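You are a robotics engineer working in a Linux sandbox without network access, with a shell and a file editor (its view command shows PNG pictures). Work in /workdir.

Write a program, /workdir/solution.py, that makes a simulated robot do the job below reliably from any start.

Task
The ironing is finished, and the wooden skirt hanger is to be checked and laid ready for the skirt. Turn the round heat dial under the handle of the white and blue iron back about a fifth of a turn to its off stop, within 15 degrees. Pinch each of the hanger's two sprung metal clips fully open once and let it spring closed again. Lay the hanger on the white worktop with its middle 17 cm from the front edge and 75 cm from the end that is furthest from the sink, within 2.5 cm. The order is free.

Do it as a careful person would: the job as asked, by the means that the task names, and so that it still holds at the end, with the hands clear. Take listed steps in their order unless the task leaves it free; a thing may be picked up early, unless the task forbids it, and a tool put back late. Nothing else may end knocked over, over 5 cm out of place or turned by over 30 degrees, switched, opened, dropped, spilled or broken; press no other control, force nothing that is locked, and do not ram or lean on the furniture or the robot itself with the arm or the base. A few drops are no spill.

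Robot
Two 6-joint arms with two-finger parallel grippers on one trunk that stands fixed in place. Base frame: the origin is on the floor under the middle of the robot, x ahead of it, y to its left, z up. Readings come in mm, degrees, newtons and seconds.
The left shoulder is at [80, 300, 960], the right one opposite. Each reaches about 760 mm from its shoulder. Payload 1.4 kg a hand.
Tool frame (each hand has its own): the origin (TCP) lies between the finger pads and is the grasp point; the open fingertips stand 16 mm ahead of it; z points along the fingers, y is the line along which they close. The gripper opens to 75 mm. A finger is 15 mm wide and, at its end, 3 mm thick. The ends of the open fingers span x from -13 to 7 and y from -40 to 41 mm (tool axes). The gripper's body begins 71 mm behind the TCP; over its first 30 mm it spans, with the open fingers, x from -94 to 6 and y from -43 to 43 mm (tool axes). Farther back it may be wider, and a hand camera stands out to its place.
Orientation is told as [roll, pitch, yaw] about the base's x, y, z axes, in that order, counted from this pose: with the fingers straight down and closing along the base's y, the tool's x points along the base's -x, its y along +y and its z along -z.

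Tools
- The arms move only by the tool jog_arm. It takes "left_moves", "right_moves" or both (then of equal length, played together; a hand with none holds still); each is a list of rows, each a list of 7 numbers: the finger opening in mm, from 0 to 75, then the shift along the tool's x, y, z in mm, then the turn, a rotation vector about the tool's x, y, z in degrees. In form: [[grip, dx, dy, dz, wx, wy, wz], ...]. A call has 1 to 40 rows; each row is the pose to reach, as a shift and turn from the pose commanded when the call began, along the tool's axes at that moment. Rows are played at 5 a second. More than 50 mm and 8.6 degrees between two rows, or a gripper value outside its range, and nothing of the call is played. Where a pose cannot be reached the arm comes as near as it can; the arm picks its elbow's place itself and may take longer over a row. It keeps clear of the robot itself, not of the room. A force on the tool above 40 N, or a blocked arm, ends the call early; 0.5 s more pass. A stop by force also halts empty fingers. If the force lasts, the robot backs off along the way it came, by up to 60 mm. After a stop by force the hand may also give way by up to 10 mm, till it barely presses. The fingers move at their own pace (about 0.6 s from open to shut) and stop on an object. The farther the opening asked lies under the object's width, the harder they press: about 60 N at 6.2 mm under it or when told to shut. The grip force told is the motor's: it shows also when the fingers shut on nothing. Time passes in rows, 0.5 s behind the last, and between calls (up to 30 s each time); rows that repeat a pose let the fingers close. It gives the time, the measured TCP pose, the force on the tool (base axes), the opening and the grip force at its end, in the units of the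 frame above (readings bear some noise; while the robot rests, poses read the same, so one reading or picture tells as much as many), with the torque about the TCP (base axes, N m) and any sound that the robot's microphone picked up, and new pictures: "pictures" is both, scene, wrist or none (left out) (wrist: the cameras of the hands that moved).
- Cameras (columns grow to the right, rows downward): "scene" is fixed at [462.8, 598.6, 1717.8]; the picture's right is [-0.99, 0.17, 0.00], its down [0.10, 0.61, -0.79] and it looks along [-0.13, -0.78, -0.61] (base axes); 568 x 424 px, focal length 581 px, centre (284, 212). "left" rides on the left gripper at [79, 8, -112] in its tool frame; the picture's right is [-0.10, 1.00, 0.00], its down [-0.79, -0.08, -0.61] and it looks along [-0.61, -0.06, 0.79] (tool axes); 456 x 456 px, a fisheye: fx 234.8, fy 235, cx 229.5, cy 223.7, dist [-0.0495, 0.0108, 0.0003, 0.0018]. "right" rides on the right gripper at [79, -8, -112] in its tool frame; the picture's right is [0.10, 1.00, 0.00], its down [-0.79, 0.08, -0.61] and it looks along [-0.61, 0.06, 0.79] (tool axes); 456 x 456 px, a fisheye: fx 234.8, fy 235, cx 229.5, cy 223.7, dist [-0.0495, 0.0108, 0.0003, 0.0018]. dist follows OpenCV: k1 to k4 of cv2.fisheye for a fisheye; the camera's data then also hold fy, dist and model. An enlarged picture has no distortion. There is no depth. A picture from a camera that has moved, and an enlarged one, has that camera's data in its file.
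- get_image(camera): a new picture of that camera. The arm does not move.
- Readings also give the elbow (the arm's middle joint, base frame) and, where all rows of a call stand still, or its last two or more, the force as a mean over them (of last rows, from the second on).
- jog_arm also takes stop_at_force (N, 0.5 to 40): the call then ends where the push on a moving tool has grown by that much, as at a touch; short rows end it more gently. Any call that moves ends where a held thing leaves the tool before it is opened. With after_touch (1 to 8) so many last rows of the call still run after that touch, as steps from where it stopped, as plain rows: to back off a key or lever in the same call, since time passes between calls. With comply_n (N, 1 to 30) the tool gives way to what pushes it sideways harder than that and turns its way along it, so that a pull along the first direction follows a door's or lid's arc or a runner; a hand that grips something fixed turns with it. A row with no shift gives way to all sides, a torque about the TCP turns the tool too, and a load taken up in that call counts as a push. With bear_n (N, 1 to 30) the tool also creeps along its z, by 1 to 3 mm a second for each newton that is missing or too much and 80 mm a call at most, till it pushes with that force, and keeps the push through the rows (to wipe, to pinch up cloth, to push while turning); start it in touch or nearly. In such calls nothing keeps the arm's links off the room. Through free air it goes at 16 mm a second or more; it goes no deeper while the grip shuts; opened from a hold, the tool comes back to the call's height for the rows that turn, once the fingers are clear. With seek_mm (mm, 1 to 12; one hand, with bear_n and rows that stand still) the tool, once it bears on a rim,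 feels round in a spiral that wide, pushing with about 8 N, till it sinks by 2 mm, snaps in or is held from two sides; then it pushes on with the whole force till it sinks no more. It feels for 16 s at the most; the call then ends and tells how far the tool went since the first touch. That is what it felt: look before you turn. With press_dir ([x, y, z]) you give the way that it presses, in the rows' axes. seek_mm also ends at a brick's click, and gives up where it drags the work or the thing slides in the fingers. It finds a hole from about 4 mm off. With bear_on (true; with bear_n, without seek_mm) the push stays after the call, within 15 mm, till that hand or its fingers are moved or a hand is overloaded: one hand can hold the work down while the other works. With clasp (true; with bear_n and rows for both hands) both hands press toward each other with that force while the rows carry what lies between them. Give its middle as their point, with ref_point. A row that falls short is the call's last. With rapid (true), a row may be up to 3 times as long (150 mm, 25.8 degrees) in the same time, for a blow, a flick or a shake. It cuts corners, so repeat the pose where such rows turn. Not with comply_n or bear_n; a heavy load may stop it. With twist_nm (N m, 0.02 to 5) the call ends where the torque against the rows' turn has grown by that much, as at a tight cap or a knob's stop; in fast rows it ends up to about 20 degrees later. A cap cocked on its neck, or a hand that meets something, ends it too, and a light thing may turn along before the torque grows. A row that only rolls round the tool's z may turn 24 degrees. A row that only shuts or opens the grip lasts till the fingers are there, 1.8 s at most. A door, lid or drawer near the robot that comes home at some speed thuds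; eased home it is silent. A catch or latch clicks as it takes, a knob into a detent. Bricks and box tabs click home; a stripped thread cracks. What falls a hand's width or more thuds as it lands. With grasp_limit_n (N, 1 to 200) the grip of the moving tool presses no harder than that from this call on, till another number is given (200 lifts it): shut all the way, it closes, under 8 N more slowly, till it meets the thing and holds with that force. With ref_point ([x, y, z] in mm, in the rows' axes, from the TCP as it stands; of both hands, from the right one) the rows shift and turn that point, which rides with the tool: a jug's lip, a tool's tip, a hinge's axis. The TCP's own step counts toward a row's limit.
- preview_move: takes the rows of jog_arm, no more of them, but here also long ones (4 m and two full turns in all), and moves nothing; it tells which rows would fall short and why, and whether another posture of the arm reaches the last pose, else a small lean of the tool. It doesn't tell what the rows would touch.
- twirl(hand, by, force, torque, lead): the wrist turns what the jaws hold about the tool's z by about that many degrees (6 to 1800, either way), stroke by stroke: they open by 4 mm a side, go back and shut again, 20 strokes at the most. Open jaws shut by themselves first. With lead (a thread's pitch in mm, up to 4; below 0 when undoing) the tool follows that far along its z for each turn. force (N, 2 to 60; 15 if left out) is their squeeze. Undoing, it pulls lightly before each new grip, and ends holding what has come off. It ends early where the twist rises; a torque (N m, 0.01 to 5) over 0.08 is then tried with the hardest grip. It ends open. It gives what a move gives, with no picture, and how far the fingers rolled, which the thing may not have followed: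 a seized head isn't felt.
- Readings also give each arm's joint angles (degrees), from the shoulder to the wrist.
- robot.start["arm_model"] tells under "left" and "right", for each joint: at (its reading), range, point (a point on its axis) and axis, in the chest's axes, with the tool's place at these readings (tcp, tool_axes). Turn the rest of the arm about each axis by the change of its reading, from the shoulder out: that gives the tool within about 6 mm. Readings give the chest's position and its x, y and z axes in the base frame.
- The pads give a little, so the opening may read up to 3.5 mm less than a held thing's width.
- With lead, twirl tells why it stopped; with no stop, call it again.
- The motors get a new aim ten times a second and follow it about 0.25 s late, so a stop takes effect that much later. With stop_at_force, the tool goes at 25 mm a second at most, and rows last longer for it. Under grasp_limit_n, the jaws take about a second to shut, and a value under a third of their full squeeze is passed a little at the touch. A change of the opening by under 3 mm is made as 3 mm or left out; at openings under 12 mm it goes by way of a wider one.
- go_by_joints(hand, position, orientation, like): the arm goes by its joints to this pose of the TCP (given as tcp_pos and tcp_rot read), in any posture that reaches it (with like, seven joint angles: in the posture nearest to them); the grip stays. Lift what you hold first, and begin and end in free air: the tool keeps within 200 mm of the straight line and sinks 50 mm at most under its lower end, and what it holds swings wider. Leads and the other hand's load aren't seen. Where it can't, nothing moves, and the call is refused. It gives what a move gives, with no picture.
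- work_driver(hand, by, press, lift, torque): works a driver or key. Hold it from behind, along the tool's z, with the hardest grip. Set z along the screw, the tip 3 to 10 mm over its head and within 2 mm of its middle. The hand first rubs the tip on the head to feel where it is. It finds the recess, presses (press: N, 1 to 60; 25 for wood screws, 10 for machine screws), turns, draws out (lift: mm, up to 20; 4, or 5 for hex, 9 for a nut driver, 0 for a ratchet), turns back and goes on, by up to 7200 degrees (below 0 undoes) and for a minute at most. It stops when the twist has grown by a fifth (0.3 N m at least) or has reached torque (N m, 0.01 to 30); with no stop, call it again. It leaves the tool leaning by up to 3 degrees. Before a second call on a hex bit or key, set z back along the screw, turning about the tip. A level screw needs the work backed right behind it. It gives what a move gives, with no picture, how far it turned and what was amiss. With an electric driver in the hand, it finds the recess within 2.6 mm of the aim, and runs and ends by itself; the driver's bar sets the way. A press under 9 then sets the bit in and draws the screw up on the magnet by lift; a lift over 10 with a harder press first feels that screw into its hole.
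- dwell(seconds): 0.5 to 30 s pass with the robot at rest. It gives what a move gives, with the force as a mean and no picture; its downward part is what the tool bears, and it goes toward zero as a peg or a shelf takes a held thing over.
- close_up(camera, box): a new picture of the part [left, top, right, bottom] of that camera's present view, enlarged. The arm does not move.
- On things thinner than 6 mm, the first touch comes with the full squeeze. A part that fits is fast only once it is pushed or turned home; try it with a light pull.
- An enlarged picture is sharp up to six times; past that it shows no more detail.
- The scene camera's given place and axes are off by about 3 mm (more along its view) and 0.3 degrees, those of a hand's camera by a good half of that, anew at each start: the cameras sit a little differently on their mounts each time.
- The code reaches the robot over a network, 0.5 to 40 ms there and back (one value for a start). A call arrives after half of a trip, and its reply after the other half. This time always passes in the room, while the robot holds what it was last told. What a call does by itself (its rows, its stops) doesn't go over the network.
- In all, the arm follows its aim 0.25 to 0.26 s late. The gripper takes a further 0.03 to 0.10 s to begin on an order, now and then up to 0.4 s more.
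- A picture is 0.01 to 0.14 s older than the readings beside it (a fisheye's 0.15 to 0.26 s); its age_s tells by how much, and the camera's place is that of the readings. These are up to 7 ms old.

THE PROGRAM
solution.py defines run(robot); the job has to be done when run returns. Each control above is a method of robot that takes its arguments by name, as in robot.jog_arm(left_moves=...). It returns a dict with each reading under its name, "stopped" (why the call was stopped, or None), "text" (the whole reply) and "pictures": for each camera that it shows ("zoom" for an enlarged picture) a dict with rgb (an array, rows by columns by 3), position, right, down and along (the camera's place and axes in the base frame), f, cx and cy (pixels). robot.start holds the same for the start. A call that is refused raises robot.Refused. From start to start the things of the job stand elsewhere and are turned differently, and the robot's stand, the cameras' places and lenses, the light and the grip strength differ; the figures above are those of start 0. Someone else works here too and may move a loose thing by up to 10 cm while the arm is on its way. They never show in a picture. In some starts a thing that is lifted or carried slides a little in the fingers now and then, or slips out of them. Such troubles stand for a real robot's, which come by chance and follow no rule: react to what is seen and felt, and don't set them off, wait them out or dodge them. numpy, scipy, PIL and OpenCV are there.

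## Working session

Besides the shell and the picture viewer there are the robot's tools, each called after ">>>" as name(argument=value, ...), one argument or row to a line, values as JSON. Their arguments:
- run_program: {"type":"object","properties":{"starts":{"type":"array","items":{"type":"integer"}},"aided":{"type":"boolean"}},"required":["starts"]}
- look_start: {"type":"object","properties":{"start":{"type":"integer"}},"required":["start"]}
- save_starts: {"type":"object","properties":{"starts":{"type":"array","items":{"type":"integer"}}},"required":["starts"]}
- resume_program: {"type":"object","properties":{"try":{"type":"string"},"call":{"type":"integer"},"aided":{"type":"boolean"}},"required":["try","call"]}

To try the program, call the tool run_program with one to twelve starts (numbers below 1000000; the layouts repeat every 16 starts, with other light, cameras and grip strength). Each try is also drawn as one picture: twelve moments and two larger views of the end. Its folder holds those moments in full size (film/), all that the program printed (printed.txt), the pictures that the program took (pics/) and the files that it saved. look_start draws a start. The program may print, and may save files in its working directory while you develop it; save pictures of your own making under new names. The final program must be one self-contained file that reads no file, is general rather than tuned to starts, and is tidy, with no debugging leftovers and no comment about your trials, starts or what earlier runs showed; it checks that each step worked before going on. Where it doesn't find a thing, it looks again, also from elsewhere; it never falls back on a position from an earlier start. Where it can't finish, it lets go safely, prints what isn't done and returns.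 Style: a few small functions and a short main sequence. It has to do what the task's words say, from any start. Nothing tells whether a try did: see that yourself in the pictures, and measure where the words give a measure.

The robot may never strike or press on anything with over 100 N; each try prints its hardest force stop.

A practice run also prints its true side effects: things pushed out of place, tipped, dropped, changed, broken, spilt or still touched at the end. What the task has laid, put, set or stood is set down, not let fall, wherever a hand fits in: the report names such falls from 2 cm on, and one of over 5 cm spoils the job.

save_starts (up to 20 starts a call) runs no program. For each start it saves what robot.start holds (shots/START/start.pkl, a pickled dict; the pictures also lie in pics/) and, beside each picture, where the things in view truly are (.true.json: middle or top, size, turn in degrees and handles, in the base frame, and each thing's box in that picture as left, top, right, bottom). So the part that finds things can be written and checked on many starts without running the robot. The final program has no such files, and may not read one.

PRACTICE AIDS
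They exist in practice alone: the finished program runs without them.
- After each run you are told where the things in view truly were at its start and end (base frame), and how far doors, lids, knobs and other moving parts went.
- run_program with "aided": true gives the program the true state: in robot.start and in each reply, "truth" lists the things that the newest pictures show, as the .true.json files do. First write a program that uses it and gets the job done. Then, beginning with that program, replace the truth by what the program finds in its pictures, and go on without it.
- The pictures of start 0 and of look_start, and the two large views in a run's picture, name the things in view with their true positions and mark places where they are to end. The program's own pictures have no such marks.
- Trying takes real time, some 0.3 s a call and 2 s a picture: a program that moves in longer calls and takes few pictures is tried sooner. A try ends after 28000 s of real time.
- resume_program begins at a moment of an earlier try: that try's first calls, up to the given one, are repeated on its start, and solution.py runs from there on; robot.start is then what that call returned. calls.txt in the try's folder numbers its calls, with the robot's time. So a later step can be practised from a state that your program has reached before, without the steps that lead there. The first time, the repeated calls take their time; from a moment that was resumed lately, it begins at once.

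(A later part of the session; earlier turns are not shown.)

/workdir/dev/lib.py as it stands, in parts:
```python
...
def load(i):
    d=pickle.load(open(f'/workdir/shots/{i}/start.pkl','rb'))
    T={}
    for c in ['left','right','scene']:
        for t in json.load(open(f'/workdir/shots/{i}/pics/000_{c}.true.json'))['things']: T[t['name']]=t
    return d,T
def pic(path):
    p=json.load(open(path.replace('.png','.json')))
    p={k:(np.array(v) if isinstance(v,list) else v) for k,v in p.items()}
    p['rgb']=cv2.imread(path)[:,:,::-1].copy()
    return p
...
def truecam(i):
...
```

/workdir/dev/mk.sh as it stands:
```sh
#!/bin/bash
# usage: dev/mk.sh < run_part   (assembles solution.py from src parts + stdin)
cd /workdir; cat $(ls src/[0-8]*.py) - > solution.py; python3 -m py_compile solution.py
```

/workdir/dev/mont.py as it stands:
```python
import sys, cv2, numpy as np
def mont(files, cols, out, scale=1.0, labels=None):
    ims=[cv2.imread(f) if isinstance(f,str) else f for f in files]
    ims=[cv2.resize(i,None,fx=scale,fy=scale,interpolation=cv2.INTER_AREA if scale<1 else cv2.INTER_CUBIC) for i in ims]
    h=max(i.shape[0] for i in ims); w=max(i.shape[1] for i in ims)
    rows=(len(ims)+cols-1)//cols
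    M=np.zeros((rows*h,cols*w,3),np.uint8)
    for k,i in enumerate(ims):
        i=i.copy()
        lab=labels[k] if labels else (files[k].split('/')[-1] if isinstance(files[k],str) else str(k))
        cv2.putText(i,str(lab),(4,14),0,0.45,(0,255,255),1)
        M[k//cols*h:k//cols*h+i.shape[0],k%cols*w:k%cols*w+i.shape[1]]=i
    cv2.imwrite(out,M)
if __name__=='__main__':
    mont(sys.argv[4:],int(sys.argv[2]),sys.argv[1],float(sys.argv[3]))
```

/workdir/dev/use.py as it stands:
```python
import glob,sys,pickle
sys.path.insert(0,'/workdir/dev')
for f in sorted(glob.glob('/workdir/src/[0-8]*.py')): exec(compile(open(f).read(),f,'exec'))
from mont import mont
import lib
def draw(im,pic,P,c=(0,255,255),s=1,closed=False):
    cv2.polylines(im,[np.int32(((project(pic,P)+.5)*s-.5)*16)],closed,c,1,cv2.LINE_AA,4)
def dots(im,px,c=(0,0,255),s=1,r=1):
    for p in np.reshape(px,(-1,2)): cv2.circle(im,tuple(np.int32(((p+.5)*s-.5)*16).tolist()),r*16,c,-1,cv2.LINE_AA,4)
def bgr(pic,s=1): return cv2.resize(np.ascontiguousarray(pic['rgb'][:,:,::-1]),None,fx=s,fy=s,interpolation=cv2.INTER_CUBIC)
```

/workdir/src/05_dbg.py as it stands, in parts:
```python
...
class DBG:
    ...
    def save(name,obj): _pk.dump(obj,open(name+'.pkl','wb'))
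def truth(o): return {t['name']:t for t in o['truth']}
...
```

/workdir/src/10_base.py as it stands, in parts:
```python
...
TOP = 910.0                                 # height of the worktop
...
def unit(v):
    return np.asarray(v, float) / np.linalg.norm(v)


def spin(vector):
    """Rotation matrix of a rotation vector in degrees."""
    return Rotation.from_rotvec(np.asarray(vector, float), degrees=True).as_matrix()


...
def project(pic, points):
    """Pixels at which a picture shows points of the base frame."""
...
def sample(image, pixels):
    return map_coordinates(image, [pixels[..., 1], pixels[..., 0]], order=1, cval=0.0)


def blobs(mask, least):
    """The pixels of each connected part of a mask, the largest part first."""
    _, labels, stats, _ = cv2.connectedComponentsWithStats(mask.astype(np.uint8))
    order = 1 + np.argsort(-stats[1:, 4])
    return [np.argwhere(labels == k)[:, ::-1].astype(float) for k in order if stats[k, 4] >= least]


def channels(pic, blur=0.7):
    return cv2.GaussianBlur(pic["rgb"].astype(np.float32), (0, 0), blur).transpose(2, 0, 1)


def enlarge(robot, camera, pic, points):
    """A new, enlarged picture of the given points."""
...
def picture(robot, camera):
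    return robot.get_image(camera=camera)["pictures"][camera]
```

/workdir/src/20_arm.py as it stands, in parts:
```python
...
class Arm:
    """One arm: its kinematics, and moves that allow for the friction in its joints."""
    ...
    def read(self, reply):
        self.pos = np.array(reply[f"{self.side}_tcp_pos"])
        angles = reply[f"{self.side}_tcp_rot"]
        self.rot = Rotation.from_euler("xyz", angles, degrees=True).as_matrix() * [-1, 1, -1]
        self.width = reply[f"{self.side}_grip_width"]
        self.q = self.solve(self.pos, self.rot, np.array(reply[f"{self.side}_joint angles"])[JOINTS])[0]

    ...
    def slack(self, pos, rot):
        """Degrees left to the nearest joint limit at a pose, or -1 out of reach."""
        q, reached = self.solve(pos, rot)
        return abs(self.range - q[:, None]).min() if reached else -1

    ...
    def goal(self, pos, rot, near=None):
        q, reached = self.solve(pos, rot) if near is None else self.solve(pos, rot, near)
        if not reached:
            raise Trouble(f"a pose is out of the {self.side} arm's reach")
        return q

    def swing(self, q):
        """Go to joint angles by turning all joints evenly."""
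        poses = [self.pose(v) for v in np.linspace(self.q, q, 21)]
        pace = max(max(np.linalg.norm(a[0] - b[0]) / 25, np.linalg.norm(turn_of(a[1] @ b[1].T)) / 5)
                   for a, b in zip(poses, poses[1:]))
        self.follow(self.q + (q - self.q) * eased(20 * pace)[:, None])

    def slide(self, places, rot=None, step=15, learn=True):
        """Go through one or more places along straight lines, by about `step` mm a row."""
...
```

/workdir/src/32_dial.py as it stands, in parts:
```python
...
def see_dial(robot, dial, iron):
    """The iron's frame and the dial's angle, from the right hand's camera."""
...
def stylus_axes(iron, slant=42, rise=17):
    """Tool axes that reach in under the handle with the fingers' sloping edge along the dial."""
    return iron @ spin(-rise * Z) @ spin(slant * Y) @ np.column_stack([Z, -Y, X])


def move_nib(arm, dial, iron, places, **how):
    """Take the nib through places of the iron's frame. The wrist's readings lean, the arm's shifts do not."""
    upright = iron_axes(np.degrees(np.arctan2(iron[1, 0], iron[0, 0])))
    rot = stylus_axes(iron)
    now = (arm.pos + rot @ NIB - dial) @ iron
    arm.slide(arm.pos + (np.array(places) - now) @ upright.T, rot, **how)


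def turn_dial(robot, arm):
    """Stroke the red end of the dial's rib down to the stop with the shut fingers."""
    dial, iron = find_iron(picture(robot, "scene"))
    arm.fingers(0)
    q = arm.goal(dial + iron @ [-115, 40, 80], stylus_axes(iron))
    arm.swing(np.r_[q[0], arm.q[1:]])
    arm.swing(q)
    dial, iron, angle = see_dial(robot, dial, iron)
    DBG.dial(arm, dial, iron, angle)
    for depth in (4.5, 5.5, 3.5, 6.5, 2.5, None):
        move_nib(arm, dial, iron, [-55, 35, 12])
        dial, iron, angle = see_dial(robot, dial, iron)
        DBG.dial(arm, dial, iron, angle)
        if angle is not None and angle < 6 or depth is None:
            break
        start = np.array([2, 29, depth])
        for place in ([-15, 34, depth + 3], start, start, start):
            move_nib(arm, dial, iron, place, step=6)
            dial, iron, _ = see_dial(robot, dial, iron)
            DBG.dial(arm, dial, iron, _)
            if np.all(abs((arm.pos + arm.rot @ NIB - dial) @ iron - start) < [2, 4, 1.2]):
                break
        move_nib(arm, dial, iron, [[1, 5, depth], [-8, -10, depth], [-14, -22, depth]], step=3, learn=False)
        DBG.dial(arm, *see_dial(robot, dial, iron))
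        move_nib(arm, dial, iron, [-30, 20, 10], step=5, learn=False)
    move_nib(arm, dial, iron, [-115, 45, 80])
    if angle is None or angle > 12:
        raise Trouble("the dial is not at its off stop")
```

>>> run_program(
  starts=[2,6],
  aided=true,
)

```text
start 2: the program ran to its end; ended at 30 s after 23 calls; force stops 0; side effects: none; picture: runs/010_start2/film.png
truly, at the start (base frame, mm): steam iron heat dial middle [575.0, -421.0, 1018.0], turned to 70.0 degrees (shut 0.0, open 270.0); skirt hanger left clip middle [576.0, -85.0, 923.0], turned to -0.0 degrees (shut 0.0, open 22.0); skirt hanger right clip middle [356.0, -85.0, 923.0], turned to -0.0 degrees (shut 0.0, open 22.0); skirt hanger middle [466.0, -106.0, 916.0], turned -180.0 degrees; white worktop top [480.0, 0.0, 910.0], turned -180.0 degrees; washer programme dial middle [299.0, 320.0, 754.0], turned to 0.0 degrees (shut 0.0, open 300.0); washer start button middle [305.0, 523.0, 730.0], slid to -0.0 (shut 0.0, open 3.0); washer extra rinse button middle [305.0, 567.0, 730.0], slid to -0.0 (shut 0.0, open 3.0); steam iron middle [569.0, -419.0, 1035.0], turned 160.0 degrees; washer spin speed button middle [305.0, 611.0, 730.0], slid to -0.0 (shut 0.0, open 3.0); steam iron cord middle [621.0, -488.0, 918.0]; detergent drawer middle [367.0, 760.0, 736.0], slid to 0.0 (shut 0.0, open 150.0)
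truly, at the end (base frame, mm): steam iron heat dial middle [575.0, -421.0, 1018.0], turned to 0.0 degrees (shut 0.0, open 270.0); skirt hanger left clip middle [576.0, -85.0, 923.0], turned to -0.0 degrees (shut 0.0, open 22.0); skirt hanger right clip middle [356.0, -85.0, 923.0], turned to -0.0 degrees (shut 0.0, open 22.0); skirt hanger middle [466.0, -106.0, 916.0], turned -180.0 degrees; white worktop top [480.0, 0.0, 910.0], turned -180.0 degrees; steam iron middle [569.0, -419.0, 1035.0], turned 160.0 degrees; steam iron cord middle [621.0, -488.0, 918.0]; stuffed rag bag middle [760.0, -344.0, 942.0]; washer programme dial middle [299.0, 320.0, 754.0], turned to 0.0 degrees (shut 0.0, open 300.0); washer start button middle [305.0, 523.0, 730.0], slid to -0.0 (shut 0.0, open 3.0); washer extra rinse button middle [305.0, 567.0, 730.0], slid to -0.0 (shut 0.0, open 3.0); washer spin speed button middle [305.0, 611.0, 730.0], slid to -0.0 (shut 0.0, open 3.0); steam iron plug middle [930.0, -475.0, 1000.0], turned -90.0 degrees; boiler mains switch middle [211.0, -537.0, 1101.0], turned to 10.0 degrees (shut -10.0, open 10.0); detergent drawer middle [367.0, 760.0, 736.0], slid to 0.0 (shut 0.0, open 150.0)
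truly, parts that move: steam iron heat dial turns from 0 (shut) to 270 (open) degrees: 70 at the start, -0 to 70 on the way, 0 at the end; skirt hanger left clip turns from 0 (shut) to 22 (open) degrees: -0 at the start, -0 to -0 on the way, -0 at the end; skirt hanger right clip turns from 0 (shut) to 22 (open) degrees: -0 at the start, -0 to -0 on the way, -0 at the end; washer programme dial turns from 0 (shut) to 300 (open) degrees: 0 at the start, 0 to 0 on the way, 0 at the end; washer start button slides from 0 (shut) to 3 (open) mm: -0 at the start, -0 to -0 on the way, -0 at the end; washer extra rinse button slides from 0 (shut) to 3 (open) mm: -0 at the start, -0 to -0 on the way, -0 at the end; washer spin speed button slides from 0 (shut) to 3 (open) mm: -0 at the start, -0 to -0 on the way, -0 at the end; detergent drawer slides from 0 (shut) to 150 (open) mm: 0 at the start, 0 to 0 on the way, 0 at the end
nib [-106.    27.7   88.3] rot [ 1.2 -4.   2.6] dial [ 580.  -418.8 1027.1] ang 70.0 n 59 res 0.9 J456 [ 43. 173.  -8.] F [-0.8, -0.6, 1.4] true 70.0 [579.0, -422.0, 1019.0]
nib [-54.9  44.4  10.9] rot [-0.  -0.9  1.3] dial [ 576.1 -419.1 1021.1] ang 69.9 n 59 res 0.4 J456 [ 14. 167. -42.] F [-3.1, -0.4, 0.3] true 70.0 [579.0, -422.0, 1019.0]
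nib [-15.   34.    8.5] rot [ 0.1 -0.  -0.7] dial [ 577.9 -419.  1018.5] ang 70.1 n 46 res 0.6 J456 [  4. 165. -48.] F [3.0, 1.8, -0.2] true 70.0 [579.0, -422.0, 1019.0]
nib [ 2.4 27.5  3.9] rot [ 0.2  0.7 -0.2] dial [ 578.1 -418.4 1017.6] ang None n 37 res 0.6 J456 [ -2. 163. -52.] F [5.5, 2.2, 0.0] true 70.0 [579.0, -422.0, 1019.0]
TEXT ['heard: click']
nib [-13.9   4.3   5.3] rot [-1.2 -3.  -2.5] dial [ 580.8 -417.  1016.6] ang -0.3 n 40 res 0.4 J456 [-11. 167. -52.] F [-2.3, 0.9, 4.5] true -0.0 [579.0, -422.0, 1019.0]
nib [-51.5  32.1  11.4] rot [-0.5  0.6 -0.2] dial [ 577.8 -415.7 1021.6] ang -1.8 n 63 res 0.8 J456 [ 15. 168. -41.] F [2.3, -0.6, -0.6] true 0.0 [579.0, -422.0, 1019.0]
a pose is out of the right arm's reach

start 6: the program ran to its end; ended at 31 s after 24 calls; force stops 0; side effects: none; picture: runs/010_start6/film.png
truly, at the start (base frame, mm): steam iron heat dial middle [575.0, -571.0, 1018.0], turned to 70.0 degrees (shut 0.0, open 270.0); skirt hanger left clip middle [562.0, -155.0, 923.0], turned to -0.0 degrees (shut 0.0, open 22.0); skirt hanger right clip middle [342.0, -155.0, 923.0], turned to -0.0 degrees (shut 0.0, open 22.0); skirt hanger middle [452.0, -176.0, 916.0], turned -180.0 degrees; white worktop top [480.0, -150.0, 910.0], turned -180.0 degrees; washer programme dial middle [299.0, 170.0, 754.0], turned to 0.0 degrees (shut 0.0, open 300.0); washer start button middle [305.0, 373.0, 730.0], slid to -0.0 (shut 0.0, open 3.0); washer extra rinse button middle [305.0, 417.0, 730.0], slid to -0.0 (shut 0.0, open 3.0); washer spin speed button middle [305.0, 461.0, 730.0], slid to -0.0 (shut 0.0, open 3.0); steam iron middle [569.0, -569.0, 1035.0], turned 160.0 degrees; detergent drawer middle [367.0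, 610.0, 736.0], slid to 0.0 (shut 0.0, open 150.0); steam iron cord middle [621.0, -638.0, 918.0]; handkerchief middle [718.0, 422.0, 918.0], its own corners [[817.0, 533.0, 919.0], [610.0, 518.0, 918.0], [619.0, 311.0, 918.0], [826.0, 324.0, 918.0]], 100% lying open
truly, at the end (base frame, mm): steam iron heat dial middle [575.0, -571.0, 1018.0], turned to 0.0 degrees (shut 0.0, open 270.0); skirt hanger left clip middle [562.0, -155.0, 923.0], turned to -0.0 degrees (shut 0.0, open 22.0); skirt hanger right clip middle [342.0, -155.0, 923.0], turned to -0.0 degrees (shut 0.0, open 22.0); skirt hanger middle [452.0, -176.0, 916.0], turned -180.0 degrees; white worktop top [480.0, -150.0, 910.0], turned -180.0 degrees; steam iron middle [569.0, -569.0, 1035.0], turned 160.0 degrees; stuffed rag bag middle [760.0, -494.0, 942.0]; steam iron cord middle [621.0, -638.0, 918.0]; washer programme dial middle [299.0, 170.0, 754.0], turned to 0.0 degrees (shut 0.0, open 300.0); washer start button middle [305.0, 373.0, 730.0], slid to -0.0 (shut 0.0, open 3.0); sponge middle [785.0, -288.0, 930.0]; washer extra rinse button middle [305.0, 417.0, 730.0], slid to -0.0 (shut 0.0, open 3.0); washer spin speed button middle [305.0, 461.0, 730.0], slid to -0.0 (shut 0.0, open 3.0); sponge middle [785.0, -208.0, 930.0]; boiler mains switch middle [211.0, -687.0, 1101.0], turned to 10.0 degrees (shut -10.0, open 10.0); storage box middle [785.0, -88.0, 1012.0], turned -179.0 degrees
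truly, parts that move: steam iron heat dial turns from 0 (shut) to 270 (open) degrees: 70 at the start, -0 to 70 on the way, 0 at the end; skirt hanger left clip turns from 0 (shut) to 22 (open) degrees: -0 at the start, -0 to -0 on the way, -0 at the end; skirt hanger right clip turns from 0 (shut) to 22 (open) degrees: -0 at the start, -0 to -0 on the way, -0 at the end; washer programme dial turns from 0 (shut) to 300 (open) degrees: 0 at the start, 0 to 0 on the way, 0 at the end; washer start button slides from 0 (shut) to 3 (open) mm: -0 at the start, -0 to -0 on the way, -0 at the end; washer extra rinse button slides from 0 (shut) to 3 (open) mm: -0 at the start, -0 to -0 on the way, -0 at the end; washer spin speed button slides from 0 (shut) to 3 (open) mm: -0 at the start, -0 to -0 on the way, -0 at the end; detergent drawer slides from 0 (shut) to 150 (open) mm: 0 at the start, 0 to 0 on the way, 0 at the end
nib [-97.8  27.1  58.3] rot [-0.9 -2.  -2. ] dial [ 574.  -566.6 1021.6] ang 70.0 n 68 res 1.5 J456 [-16. 160. -55.] F [-0.2, -0.1, 2.4] true 70.0 [579.0, -572.0, 1019.0]
nib [-58.3  37.   13.6] rot [ 0.5 -0.7 -0.6] dial [ 573.1 -569.6 1022.3] ang 69.9 n 63 res 0.3 J456 [-12. 151. -59.] F [-4.5, 1.3, -0.3] true 70.0 [579.0, -572.0, 1019.0]
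nib [-15.1  32.3   7.7] rot [ 1.3 -0.1 -0.6] dial [ 573.6 -570.1 1022.6] ang 69.7 n 46 res 0.6 J456 [-16. 146. -62.] F [3.6, 0.3, -0.7] true 70.0 [579.0, -572.0, 1019.0]
nib [ 2.3 31.3  4.4] rot [ 0.5 -0.4  0. ] dial [ 573.7 -569.8 1021.4] ang None n 41 res 1.0 J456 [-21. 144. -65.] F [0.5, 0.2, 1.2] true 70.0 [579.0, -572.0, 1019.0]
TEXT ['heard: click']
nib [-13.7   4.9   3.3] rot [-1.6 -2.5 -1.3] dial [ 575.1 -569.4 1020.1] ang -0.3 n 37 res 0.2 J456 [-32. 147. -66.] F [-1.8, 1.6, 3.7] true -0.0 [579.0, -572.0, 1019.0]
nib [-51.2  29.2  13.6] rot [-1.4  0.9  0.1] dial [ 574.9 -567.1 1023.2] ang -2.0 n 63 res 0.3 J456 [-20. 150. -64.] F [0.3, -0.8, -2.5] true 0.0 [579.0, -572.0, 1019.0]
```

```bash
cd /workdir
python3 - <<'E'
s=open('src/32_dial.py').read()
s=s.replace("q = arm.goal(dial + iron @ [-115, 40, 80], stylus_axes(iron))","q = arm.goal(dial + iron @ [-115, 45, 70], stylus_axes(iron, slant=36, rise=20))")
s=s.replace("    move_nib(arm, dial, iron, [-115, 45, 80])\n","    arm.swing(q)\n")
s=s.replace("        DBG.dial(arm, *see_dial(robot, dial, iron))\n","")
open('src/32_dial.py','w').write(s)
E
ls runs/006_start3/pics/*.png | tail -24 | xargs -n1 basename | tr '\n' ' '; python3 dev/mont.py dev/m.png 4 0.9 $(ls runs/006_start3/pics/*_zoom.png | tail -8)
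```

```text
000_left.png 000_right.png 000_scene.png 003_zoom.png 006_zoom.png 008_zoom.png 094_right.png 095_right.png 096_right.png 097_zoom.png 098_zoom.png 
```

View /workdir/dev/m.png

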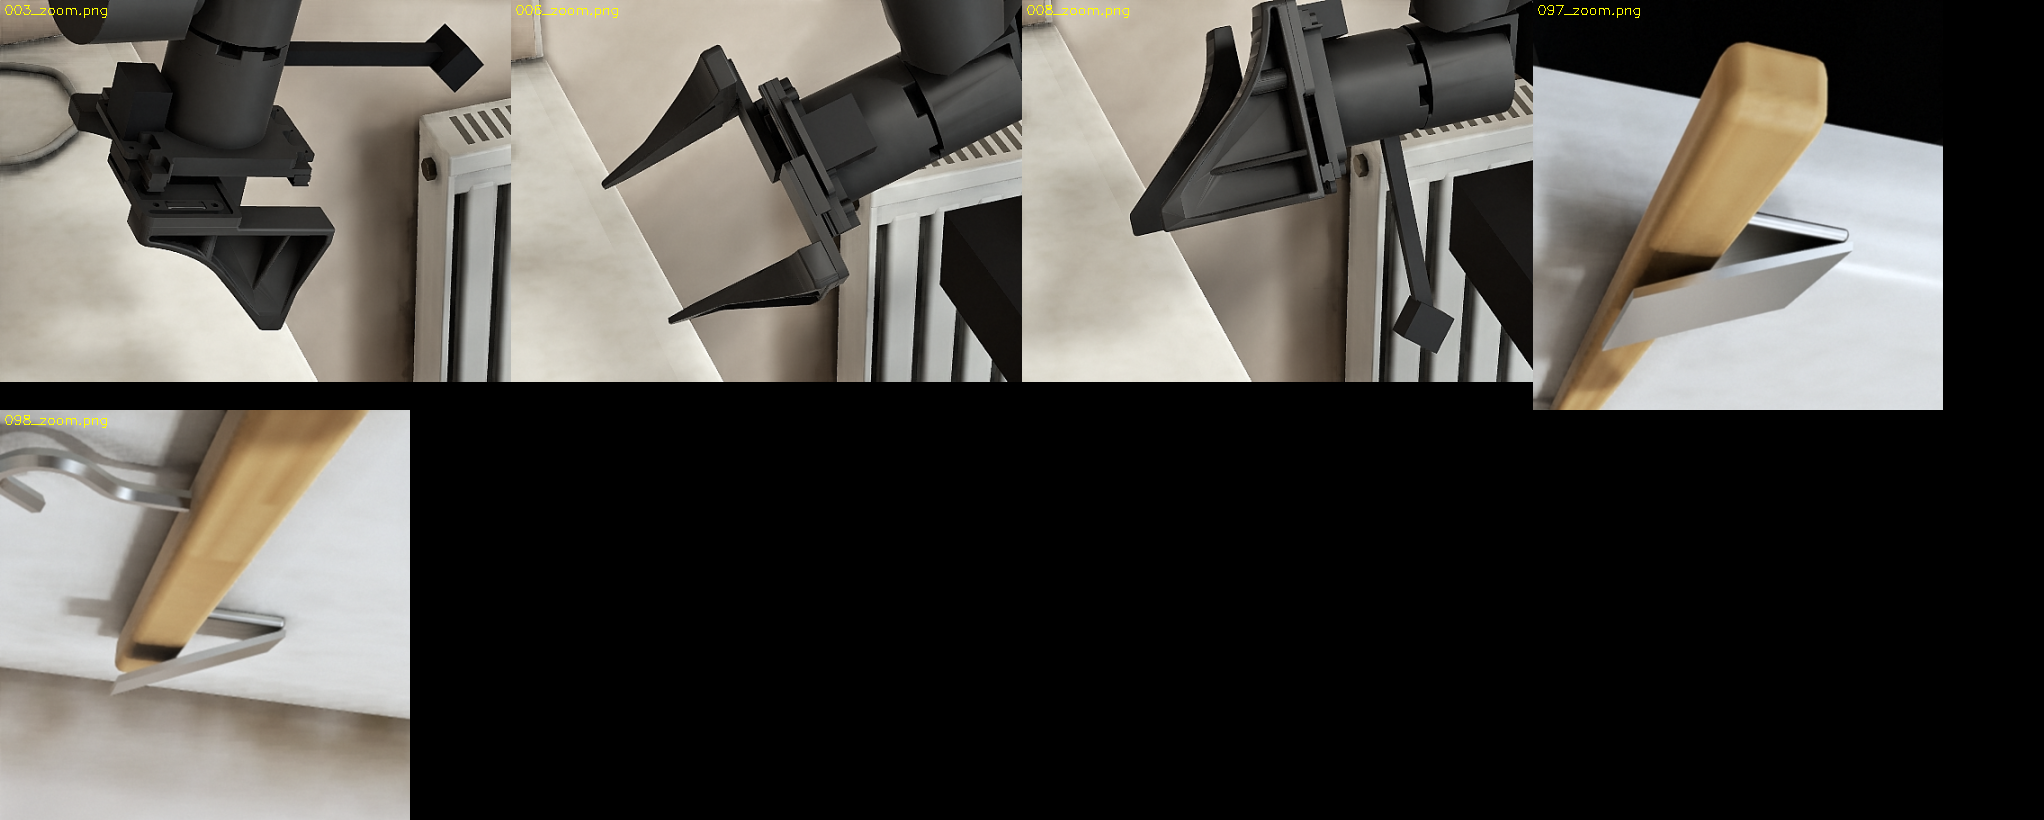

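```bash
cd /workdir
cat > dev/t8.py <<'E'
exec(open('/workdir/dev/use.py').read())
ims=[]
for s in range(16):
    d,T=lib.load(s); p=d['pictures']['scene']; r,g,b=channels(p); w=(r-b)/(r+20)
    c=np.array(T['skirt hanger']['centre'])+[0,17,3]; pc,_=lib.truecam(s)
    px=project(pc,c+np.outer(np.arange(-80,90,10),X)); bg=project(pc,c+60*Y+np.outer(np.arange(-60,90,10),X))
    print(s,np.median([sample(k,px) for k in (r,g,b)],1),np.percentile(sample(w,px),[10,50,90])*100,'bg',np.median([sample(k,bg) for k in (r,g,b)],1),np.median(sample(w,bg))*100)
    gx,gy=np.meshgrid(np.arange(-250,250,2.),np.arange(-450,400,2.)); P=np.stack([gx+480,gy-100,gx*0+920],-1).transpose(1,0,2)[::-1,::-1]
    q=project(p,P); im=np.stack([sample(k,q) for k in (b,g,r)],-1).astype(np.uint8); im[sample(w,q)>0.35]=(255,0,255); ims.append(im)
mont(ims,4,'dev/m.png',0.85)
E
python3 dev/t8.py
```

```text
0 [113.7  85.8  53.3] [42.7 44.9 47.1] bg [209.5 208.7 205.1] 1.9950496
1 [148.2 109.5  70.2] [43.9 46.6 47.9] bg [222.5 208.8 195. ] 11.6007
2 [128.1  94.9  64.7] [41.4 42.3 44.3] bg [206.7 194.7 186.2] 8.733126
3 [129.1  94.9  51.4] [50.3 51.7 52.8] bg [214.8 211.7 201.2] 5.7775435
4 [115.   83.4  53.2] [44.1 45.4 46.3] bg [201.8 197.6 195.6] 2.8675737
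5 [125.8  90.9  52.6] [44.3 49.1 50.8] bg [219.8 212.6 201.6] 7.5738535
6 [142.7 111.2  72.5] [41.  42.9 44.1] bg [246.5 246.1 244.2] 0.77944505
7 [139.7 100.8  58.3] [49.6 51.5 53.5] bg [238.5 228.6 214.2] 9.407475
8 [103.4  75.8  41.6] [49.4 51.8 52.6] bg [190.5 187.  177.3] 6.11096
9 [136.5 116.7  90.5] [27.3 29.1 30.3] bg [219.1 222.3 222.4] -0.88475114
10 [144.2 109.3  64.2] [47.  48.5 50. ] bg [232.  231.9 223.1] 3.2056105
11 [175.9 150.6 125.3] [23.1 23.8 26.8] bg [251.  244.7 237.4] 5.077362
12 [136.3 106.4  71.6] [40.3 41.6 43.4] bg [224.1 220.4 212.4] 4.6886816
13 [136.8 101.9  63.6] [45.4 46.2 47.7] bg [230.1 228.9 230.9] 0.12266671
14 [103.6  85.1  56.4] [37.3 38.  39.5] bg [190.4 195.3 188.3] 0.7617196
15 [131.7 103.4  68.7] [40.3 42.7 44. ] bg [222.6 218.9 211.2] 4.7521195
```

View /workdir/dev/m.png

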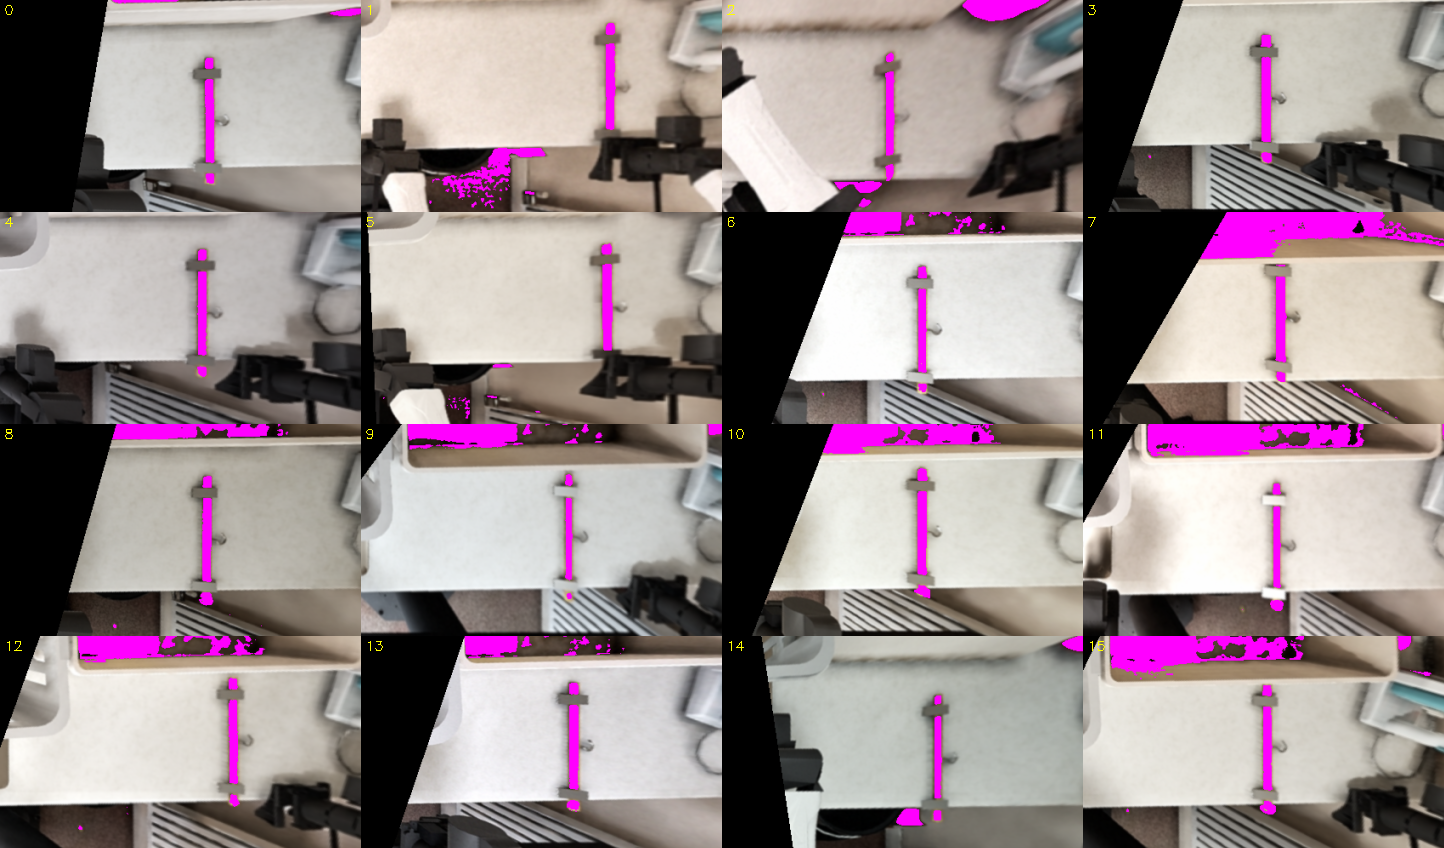

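```bash
cd /workdir; cat > src/40_hanger.py <<'E'


# -------------------------------------------------------------- the hanger
# Its frame: the origin is the middle of the bar, y points to the hook and z out of the
# side that carries the clips' plates.

CLIP_AT, BAR_HEIGHT = 110.0, TOP + 6
MIDDLE = 17.0                               # from the bar's axis to the middle of the whole hanger
# Places along the bar where bare wood begins or ends, their heights over its axis, and their signs.
STATIONS = np.array([[-170, -150, -121.5, -98.5, 98.5, 121.5, 150, 170],
                     [4, 4, 9, 9, 9, 9, 4, 4], [1, -2, 2, -2, 2, -2, 2, -1]])


def plan_view(pic, centre, across, along, half=(450, 450), step=1.5):
    """A grid on a plane, how far its colour stands out as a wooden stripe, and its brightness."""
    a, b = (np.arange(-h, h, step) for h in half)
    grid = centre + a[:, None, None] * across + b[None, :, None] * along
    pixels = project(pic, grid)
    r, g, b = channels(pic)
    wood = sample((r - b) / (r + 20) * (g > 0.55 * r), pixels)
    return grid, cv2.morphologyEx(wood, cv2.MORPH_TOPHAT, np.ones((31, 31))), sample(r, pixels)


def match_bar(pic, point, along, normal, lean):
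    """Slide the pattern of wood and clips along a stripe: the score, the bar's middle and its direction.

    `lean` is how many degrees the camera may truly be off its reading."""
    grid, wood, light = plan_view(pic, point, np.cross(normal, along), along, (60, 400))
    wood, light = wood[37:44].mean(0), light[37:44].mean(0)
    at = (grid[40] - point) @ along
    level = np.percentile(wood[abs(at) < 40], 75)
    total = 1.5 * np.cumsum((np.clip(wood / level, 0, 1) - 0.5) * (light > 45))
    eye = pic["position"] - point
    foot, up = eye @ along, unit(eye - along * (eye @ along))
    best = np.zeros(3)
    for reach in ([150, 6 * lean, 2.5 * lean], [5, lean, 0.5 * lean]):
        tries = best + np.mgrid[-1:1:101j, -1:1:21j, -1:1:21j].reshape(3, -1).T * reach
        shift, rise, tilt = tries.T[:, :, None]
        height = rise + STATIONS[0] * np.sin(np.radians(tilt)) + STATIONS[1]
        seen = foot + (shift + STATIONS[0] * np.cos(np.radians(tilt)) - foot) / (1 - height / (eye @ up))
        score = np.interp(seen, at + 0.75, total) @ STATIONS[2] - (tries[:, 1:] ** 2 @ [0.02, 0.3]) / lean ** 2
        best = tries[score.argmax()]
    tilt = np.radians(best[2])
    return score.max(), point + best[0] * along + best[1] * up, along * np.cos(tilt) + up * np.sin(tilt)


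def find_bar(pic, near, normal=Z, lean=0.2):
    """The middle and direction of the wooden bar, sought around a point of a plane; or None."""
    across = unit(np.cross(normal, X))
    grid, wood, _ = plan_view(pic, near, across, np.cross(normal, across))
    found = []
    for part in blobs(wood > 0.14, 250)[:8]:
        points = grid[tuple(part.astype(int).T[::-1])]
        spread, ways = np.linalg.eigh(np.cov(points.T))
        if spread[2] > 18 ** 2 and spread[1] < 11 ** 2:
            found.append(match_bar(pic, points.mean(0), ways[:, 2], normal, lean))
    score, centre, along = max(found, key=lambda f: f[0], default=(0, None, None))
    DBG.score = sorted([round(f[0]) for f in found])[::-1]
    return (centre, along) if score > 70 else None


def find_hanger(pic, near):
    """The frame of the hanger lying on the worktop, from a scene picture; or None."""
    bar = find_bar(pic, np.r_[near[:2], BAR_HEIGHT])
    if bar is None:
        return None
    centre, along = bar[0], unit(bar[1] * [1, 1, 0])
    across = np.cross(Z, along)
    detail = [abs(np.diff(plan_view(pic, centre + 42 * side * across, across, along, (16, 25))[2])).mean()
              for side in (1, -1)]
    DBG.detail = detail
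    return centre, spin(180 * Z * (detail[1] > detail[0])) @ np.column_stack([along, across, Z])
E
cat > dev/t9.py <<'E'
exec(open('/workdir/dev/use.py').read())
import time
for s in range(16):
    d,T=lib.load(s); p=d['pictures']['scene']; pc,_=lib.truecam(s); t=time.time()
    c=np.array(T['skirt hanger']['centre'])
    r=find_hanger(p,[480,-100]); r2=find_hanger(pc,[480,-100])
    print(s,DBG.score,np.array(DBG.detail),r[0]+17*r[1][:,1]-c,r2[0]+17*r2[1][:,1]-c,'yaw %.1f'%np.degrees(np.arctan2(-r[1][1,0],-r[1][0,0])),'%.2f'%(time.time()-t))
E
python3 dev/t9.py
```

```text
0 [141, 77, 9] [4.1 0.5] [  1.8 -18.2   0.1] [  0.3 -10.6   0.1] yaw 0.4 0.28
1 [118, 79, 37, 20, 13, 2] [2.8 0.6] [  6.7 -26.9   0.1] [ 0.6 -9.5  0. ] yaw -0.0 0.40
2 [130, 48, 5, -17] [2.1 0.4] [ -6.9 -10.9   0.1] [ 1.5 -9.8  0.1] yaw 0.0 0.33
3 [147, 25] [5.2 0.5] [  4.8 -17.2   0.3] [ 1.  -8.6  0.3] yaw 0.2 0.18
4 [138, 68, 6, -11, -27] [3.6 0.5] [ -5.  -15.    0.2] [  1.  -10.1   0.2] yaw -0.1 0.44
5 [114, 97, -14, -26] [3.4 0.4] [ -3.3 -21.1   0.1] [  1.5 -10.6   0.1] yaw 0.3 0.42
6 [142, 24, 9, -21] [5.1 0.6] [ -1.5 -16.6   0.2] [  0.8 -10.4   0.1] yaw -0.1 0.43
7 [123, 23] [4.7 0.4] [ -7.6 -17.5   0.2] [ -0.7 -10.1   0.1] yaw 0.4 0.30
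8 [137, 4, -2] [4.1 0.4] [  1.3 -10.3   0.1] [ 0.9 -9.5  0.1] yaw -0.3 0.35
9 [142, -4] [3.4 0.3] [  3.6 -12.5  -0. ] [ -0.  -10.7  -0. ] yaw 0.1 0.27
10 [132] [4.7 0.4] [  2.4 -14.    0.2] [  0.6 -10.2   0.1] yaw -0.0 0.19
11 [135, 70, 9] [4.  0.5] [-4.  -6.9  0.1] [  0.3 -12.    0.1] yaw 0.2 0.33
12 [134, 43, 13, 7, 2] [3.4 0.5] [  4.  -19.8   0.1] [  0.6 -10.9   0.1] yaw 0.3 0.43
13 [133, 44, 33, 20] [5.6 0.8] [  3.6 -17.    0.2] [ 0.5 -8.8  0.2] yaw 0.1 0.36
14 [139] [3.4 0.4] [  1.4 -14.5   0.1] [ 1.  -9.9  0.1] yaw -0.3 0.19
15 [135, 38, -22] [4.3 0.4] [-6.5 -8.5  0.2] [ -0.3 -10.8   0.1] yaw 0.4 0.33
```

```bash
cd /workdir; ls runs/002_start0/pics/*.png runs/003_start9/pics/*.png runs/004_start3/pics/*.png | tr '\n' ' '; python3 dev/mont.py dev/m.png 6 0.42 runs/002_start0/pics/00[1-9]_zoom.png runs/003_start9/pics/0*[1-9]_*.png runs/004_start3/pics/0*[1-9]_*.png
```

```text
runs/002_start0/pics/000_left.png runs/002_start0/pics/000_right.png runs/002_start0/pics/000_scene.png runs/002_start0/pics/001_zoom.png runs/002_start0/pics/002_zoom.png runs/002_start0/pics/003_zoom.png runs/002_start0/pics/004_zoom.png runs/002_start0/pics/005_zoom.png runs/003_start9/pics/000_left.png runs/003_start9/pics/000_right.png runs/003_start9/pics/000_scene.png runs/004_start3/pics/000_left.png runs/004_start3/pics/000_right.png runs/004_start3/pics/000_scene.png runs/004_start3/pics/003_right.png runs/004_start3/pics/003_scene.png runs/004_start3/pics/004_zoom.png runs/004_start3/pics/005_right.png runs/004_start3/pics/005_scene.png runs/004_start3/pics/006_zoom.png runs/004_start3/pics/007_right.png runs/004_start3/pics/007_scene.png runs/004_start3/pics/008_zoom.png runs/004_start3/pics/009_right.png runs/004_start3/pics/009_scene.png runs/004_start3/pics/010_zoom.png runs/004_start3/pics/011_right.png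 runs/004_start3/pics/011_scene.png runs/004_start3/pics/012_zoom.png runs/004_start3/pics/013_right.png runs/004_start3/pics/013_scene.png runs/004_start3/pics/014_zoom.png runs/004_start3/pics/015_right.png runs/004_start3/pics/015_scene.png runs/004_start3/pics/016_zoom.png runs/004_start3/pics/017_right.png runs/004_start3/pics/017_scene.png runs/004_start3/pics/018_zoom.png [ WARN:0@0.087] global loadsave.cpp:275 findDecoder imread_('runs/003_start9/pics/0*[1-9]_*.png'): can't open/read file: check file path/integrity
Traceback (most recent call last):
  File "/workdir/dev/mont.py", line 15, in <module>
    mont(sys.argv[4:],int(sys.argv[2]),sys.argv[1],float(sys.argv[3]))
    ~~~~^^^^^^^^^^^^^^^^^^^^^^^^^^^^^^^^^^^^^^^^^^^^^^^^^^^^^^^^^^^^^^
  File "/workdir/dev/mont.py", line 4, in mont
    ims=[cv2.resize(i,None,fx=scale,fy=scale,interpolation=cv2.INTER_AREA if scale<1 else cv2.INTER_CUBIC) for i in ims]
         ~~~~~~~~~~^^^^^^^^^^^^^^^^^^^^^^^^^^^^^^^^^^^^^^^^^^^^^^^^^^^^^^^^^^^^^^^^^^^^^^^^^^^^^^^^^^^^^^^
cv2.error: OpenCV(4.12.0) /io/opencv/modules/imgproc/src/resize.cpp:4208: error: (-215:Assertion failed) !ssize.empty() in function 'resize'
```

View /workdir/dev/m.png

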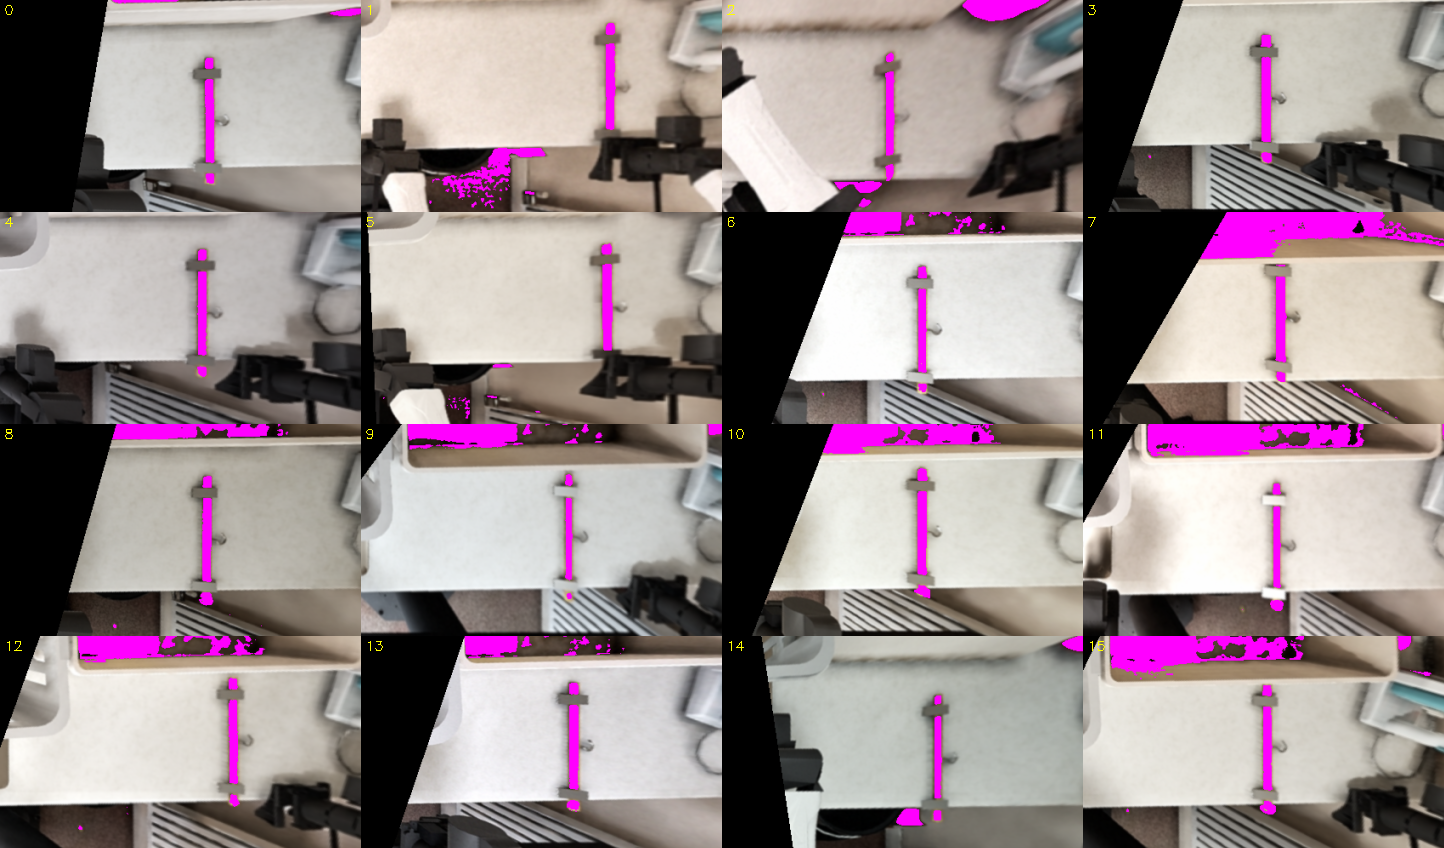

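```bash
cd /workdir; cat > dev/t10.py <<'E'
exec(open('/workdir/dev/use.py').read())
ims=[];lab=[]
for s in range(16):
    pc,T=lib.truecam(s); top=np.array(T['steam iron heat dial']['centre'])-[95,-421,108]
    gx,gy=np.meshgrid(np.arange(-210,130,1.6),np.arange(-680,-300,1.6)); P=(top+np.stack([gx,gy,gx*0],-1)).transpose(1,0,2)[::-1,::-1]
    q=project(pc,P); r,g,b=channels(pc,0.3); im=np.stack([sample(k,q) for k in (b,g,r)],-1).astype(np.uint8).copy()
    c=int((-300+550)/1.6); im[:6,c]=(0,0,255); im[-6:,c]=(0,0,255); ims.append(im); lab.append('%d %s'%(s,np.int32(pc['position']-top)))
mont(ims,6,'dev/m.png',1.1,lab)
E
python3 dev/t10.py
```

```text
(no output)
```

View /workdir/dev/m.png

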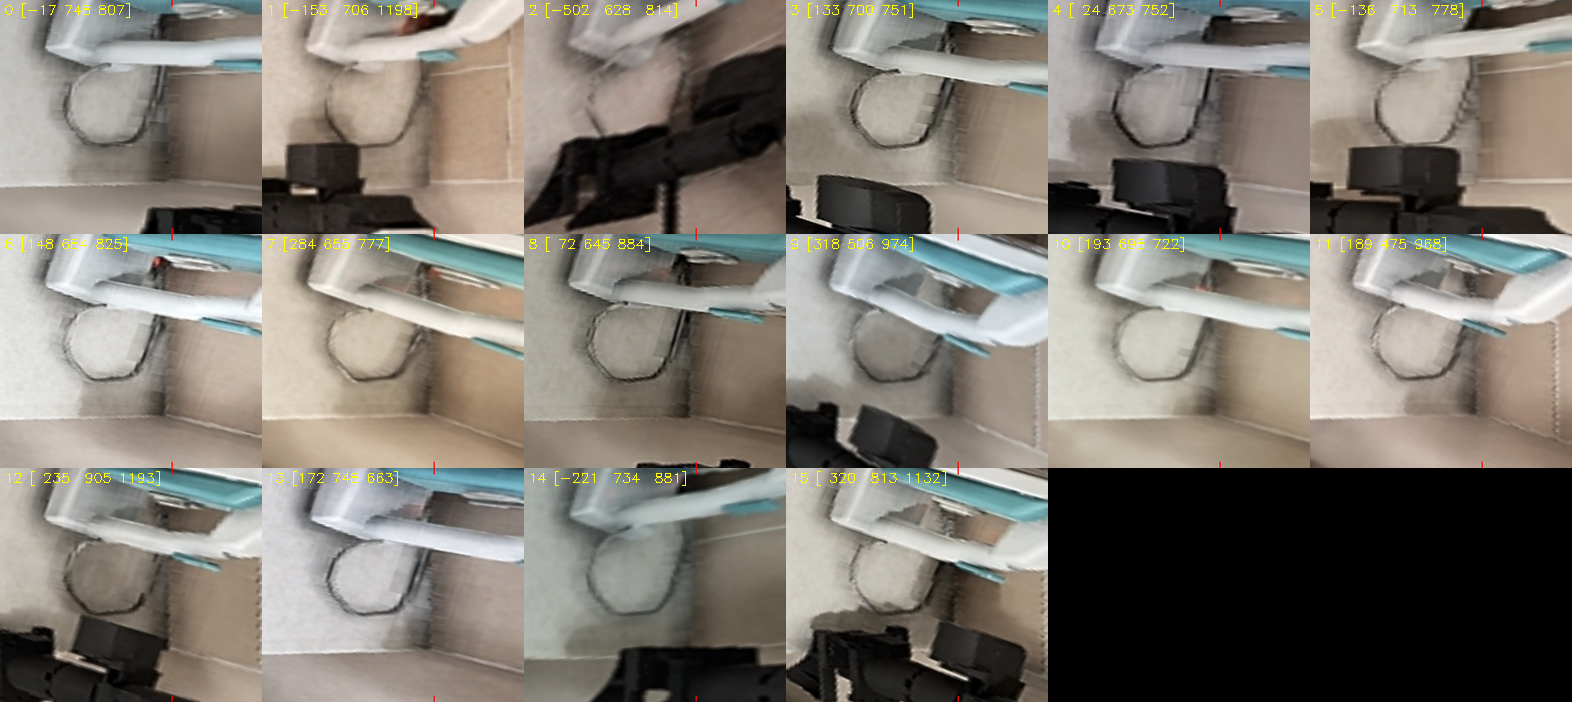

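```bash
cd /workdir
cat > src/45_carry.py <<'E'


GRIP_AT = 42.0                              # from the bar's middle to where it is gripped


def grip_pose(centre, back, lean):
    """The tool's pose on the bar, gripped on the `back` side of its middle with the fingers leaning forward."""
    rot = np.column_stack([back, np.cross(back, Z), -Z]) @ spin(-lean * Y)
    depth = -(rot @ [7, 0, 16])[2]
    return centre + GRIP_AT * back + (depth - 6) * Z, rot


def choose_grip(arm, lays):
    """The end of the bar (+1 or -1) and the lean at which the arm can take it in all these frames."""
    def merit(grip):
        poses = [grip_pose(centre, grip[0] * axes[:, 0], grip[1]) for centre, axes in lays]
        return min(8, *(arm.slack(pos + rise * Z, rot) for pos, rot in poses for rise in (0, 80)))
    grip = max(((end, lean) for lean in (20, 15, 25, 10, 30, 0) for end in (1, -1)), key=merit)
    return grip if merit(grip) > 2 else None
E
dev/mk.sh <<'E'

def run(robot):
    H=Arm(robot,'right')
    H.slide(H.pos+(1015-H.pos[2])*Z*(H.pos[2]<1000))
    c,A=find_hanger(picture(robot,'scene'),[480,-100]); print(c,A[:,0],truth(DBG.last)['skirt hanger'])
    end,lean=choose_grip(H,[(c,A)]); print(end,lean)
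    pos,rot=grip_pose(c,end*A[:,0],lean); out=[]
    H.swing(H.goal(pos+90*Z,rot))
    for off,l in [((0,0,90),lean),((0,0,40),lean),((30,0,25),0),((30,25,25),0),((30,-25,25),0)]:
        H.slide(pos+off,grip_pose(c,end*A[:,0],l)[1]); p=picture(robot,'right')
        r=find_bar(p,c,lean=3); print(DBG.score,r)
        z=enlarge(robot,'right',p,[c+end*A[:,0]*(110+a)+b*A[:,1] for a in (-45,45) for b in (-45,45)]); out.append((p,z))
    DBG.save('looks',(c,A,out))
E
```

```text
(no output)
```

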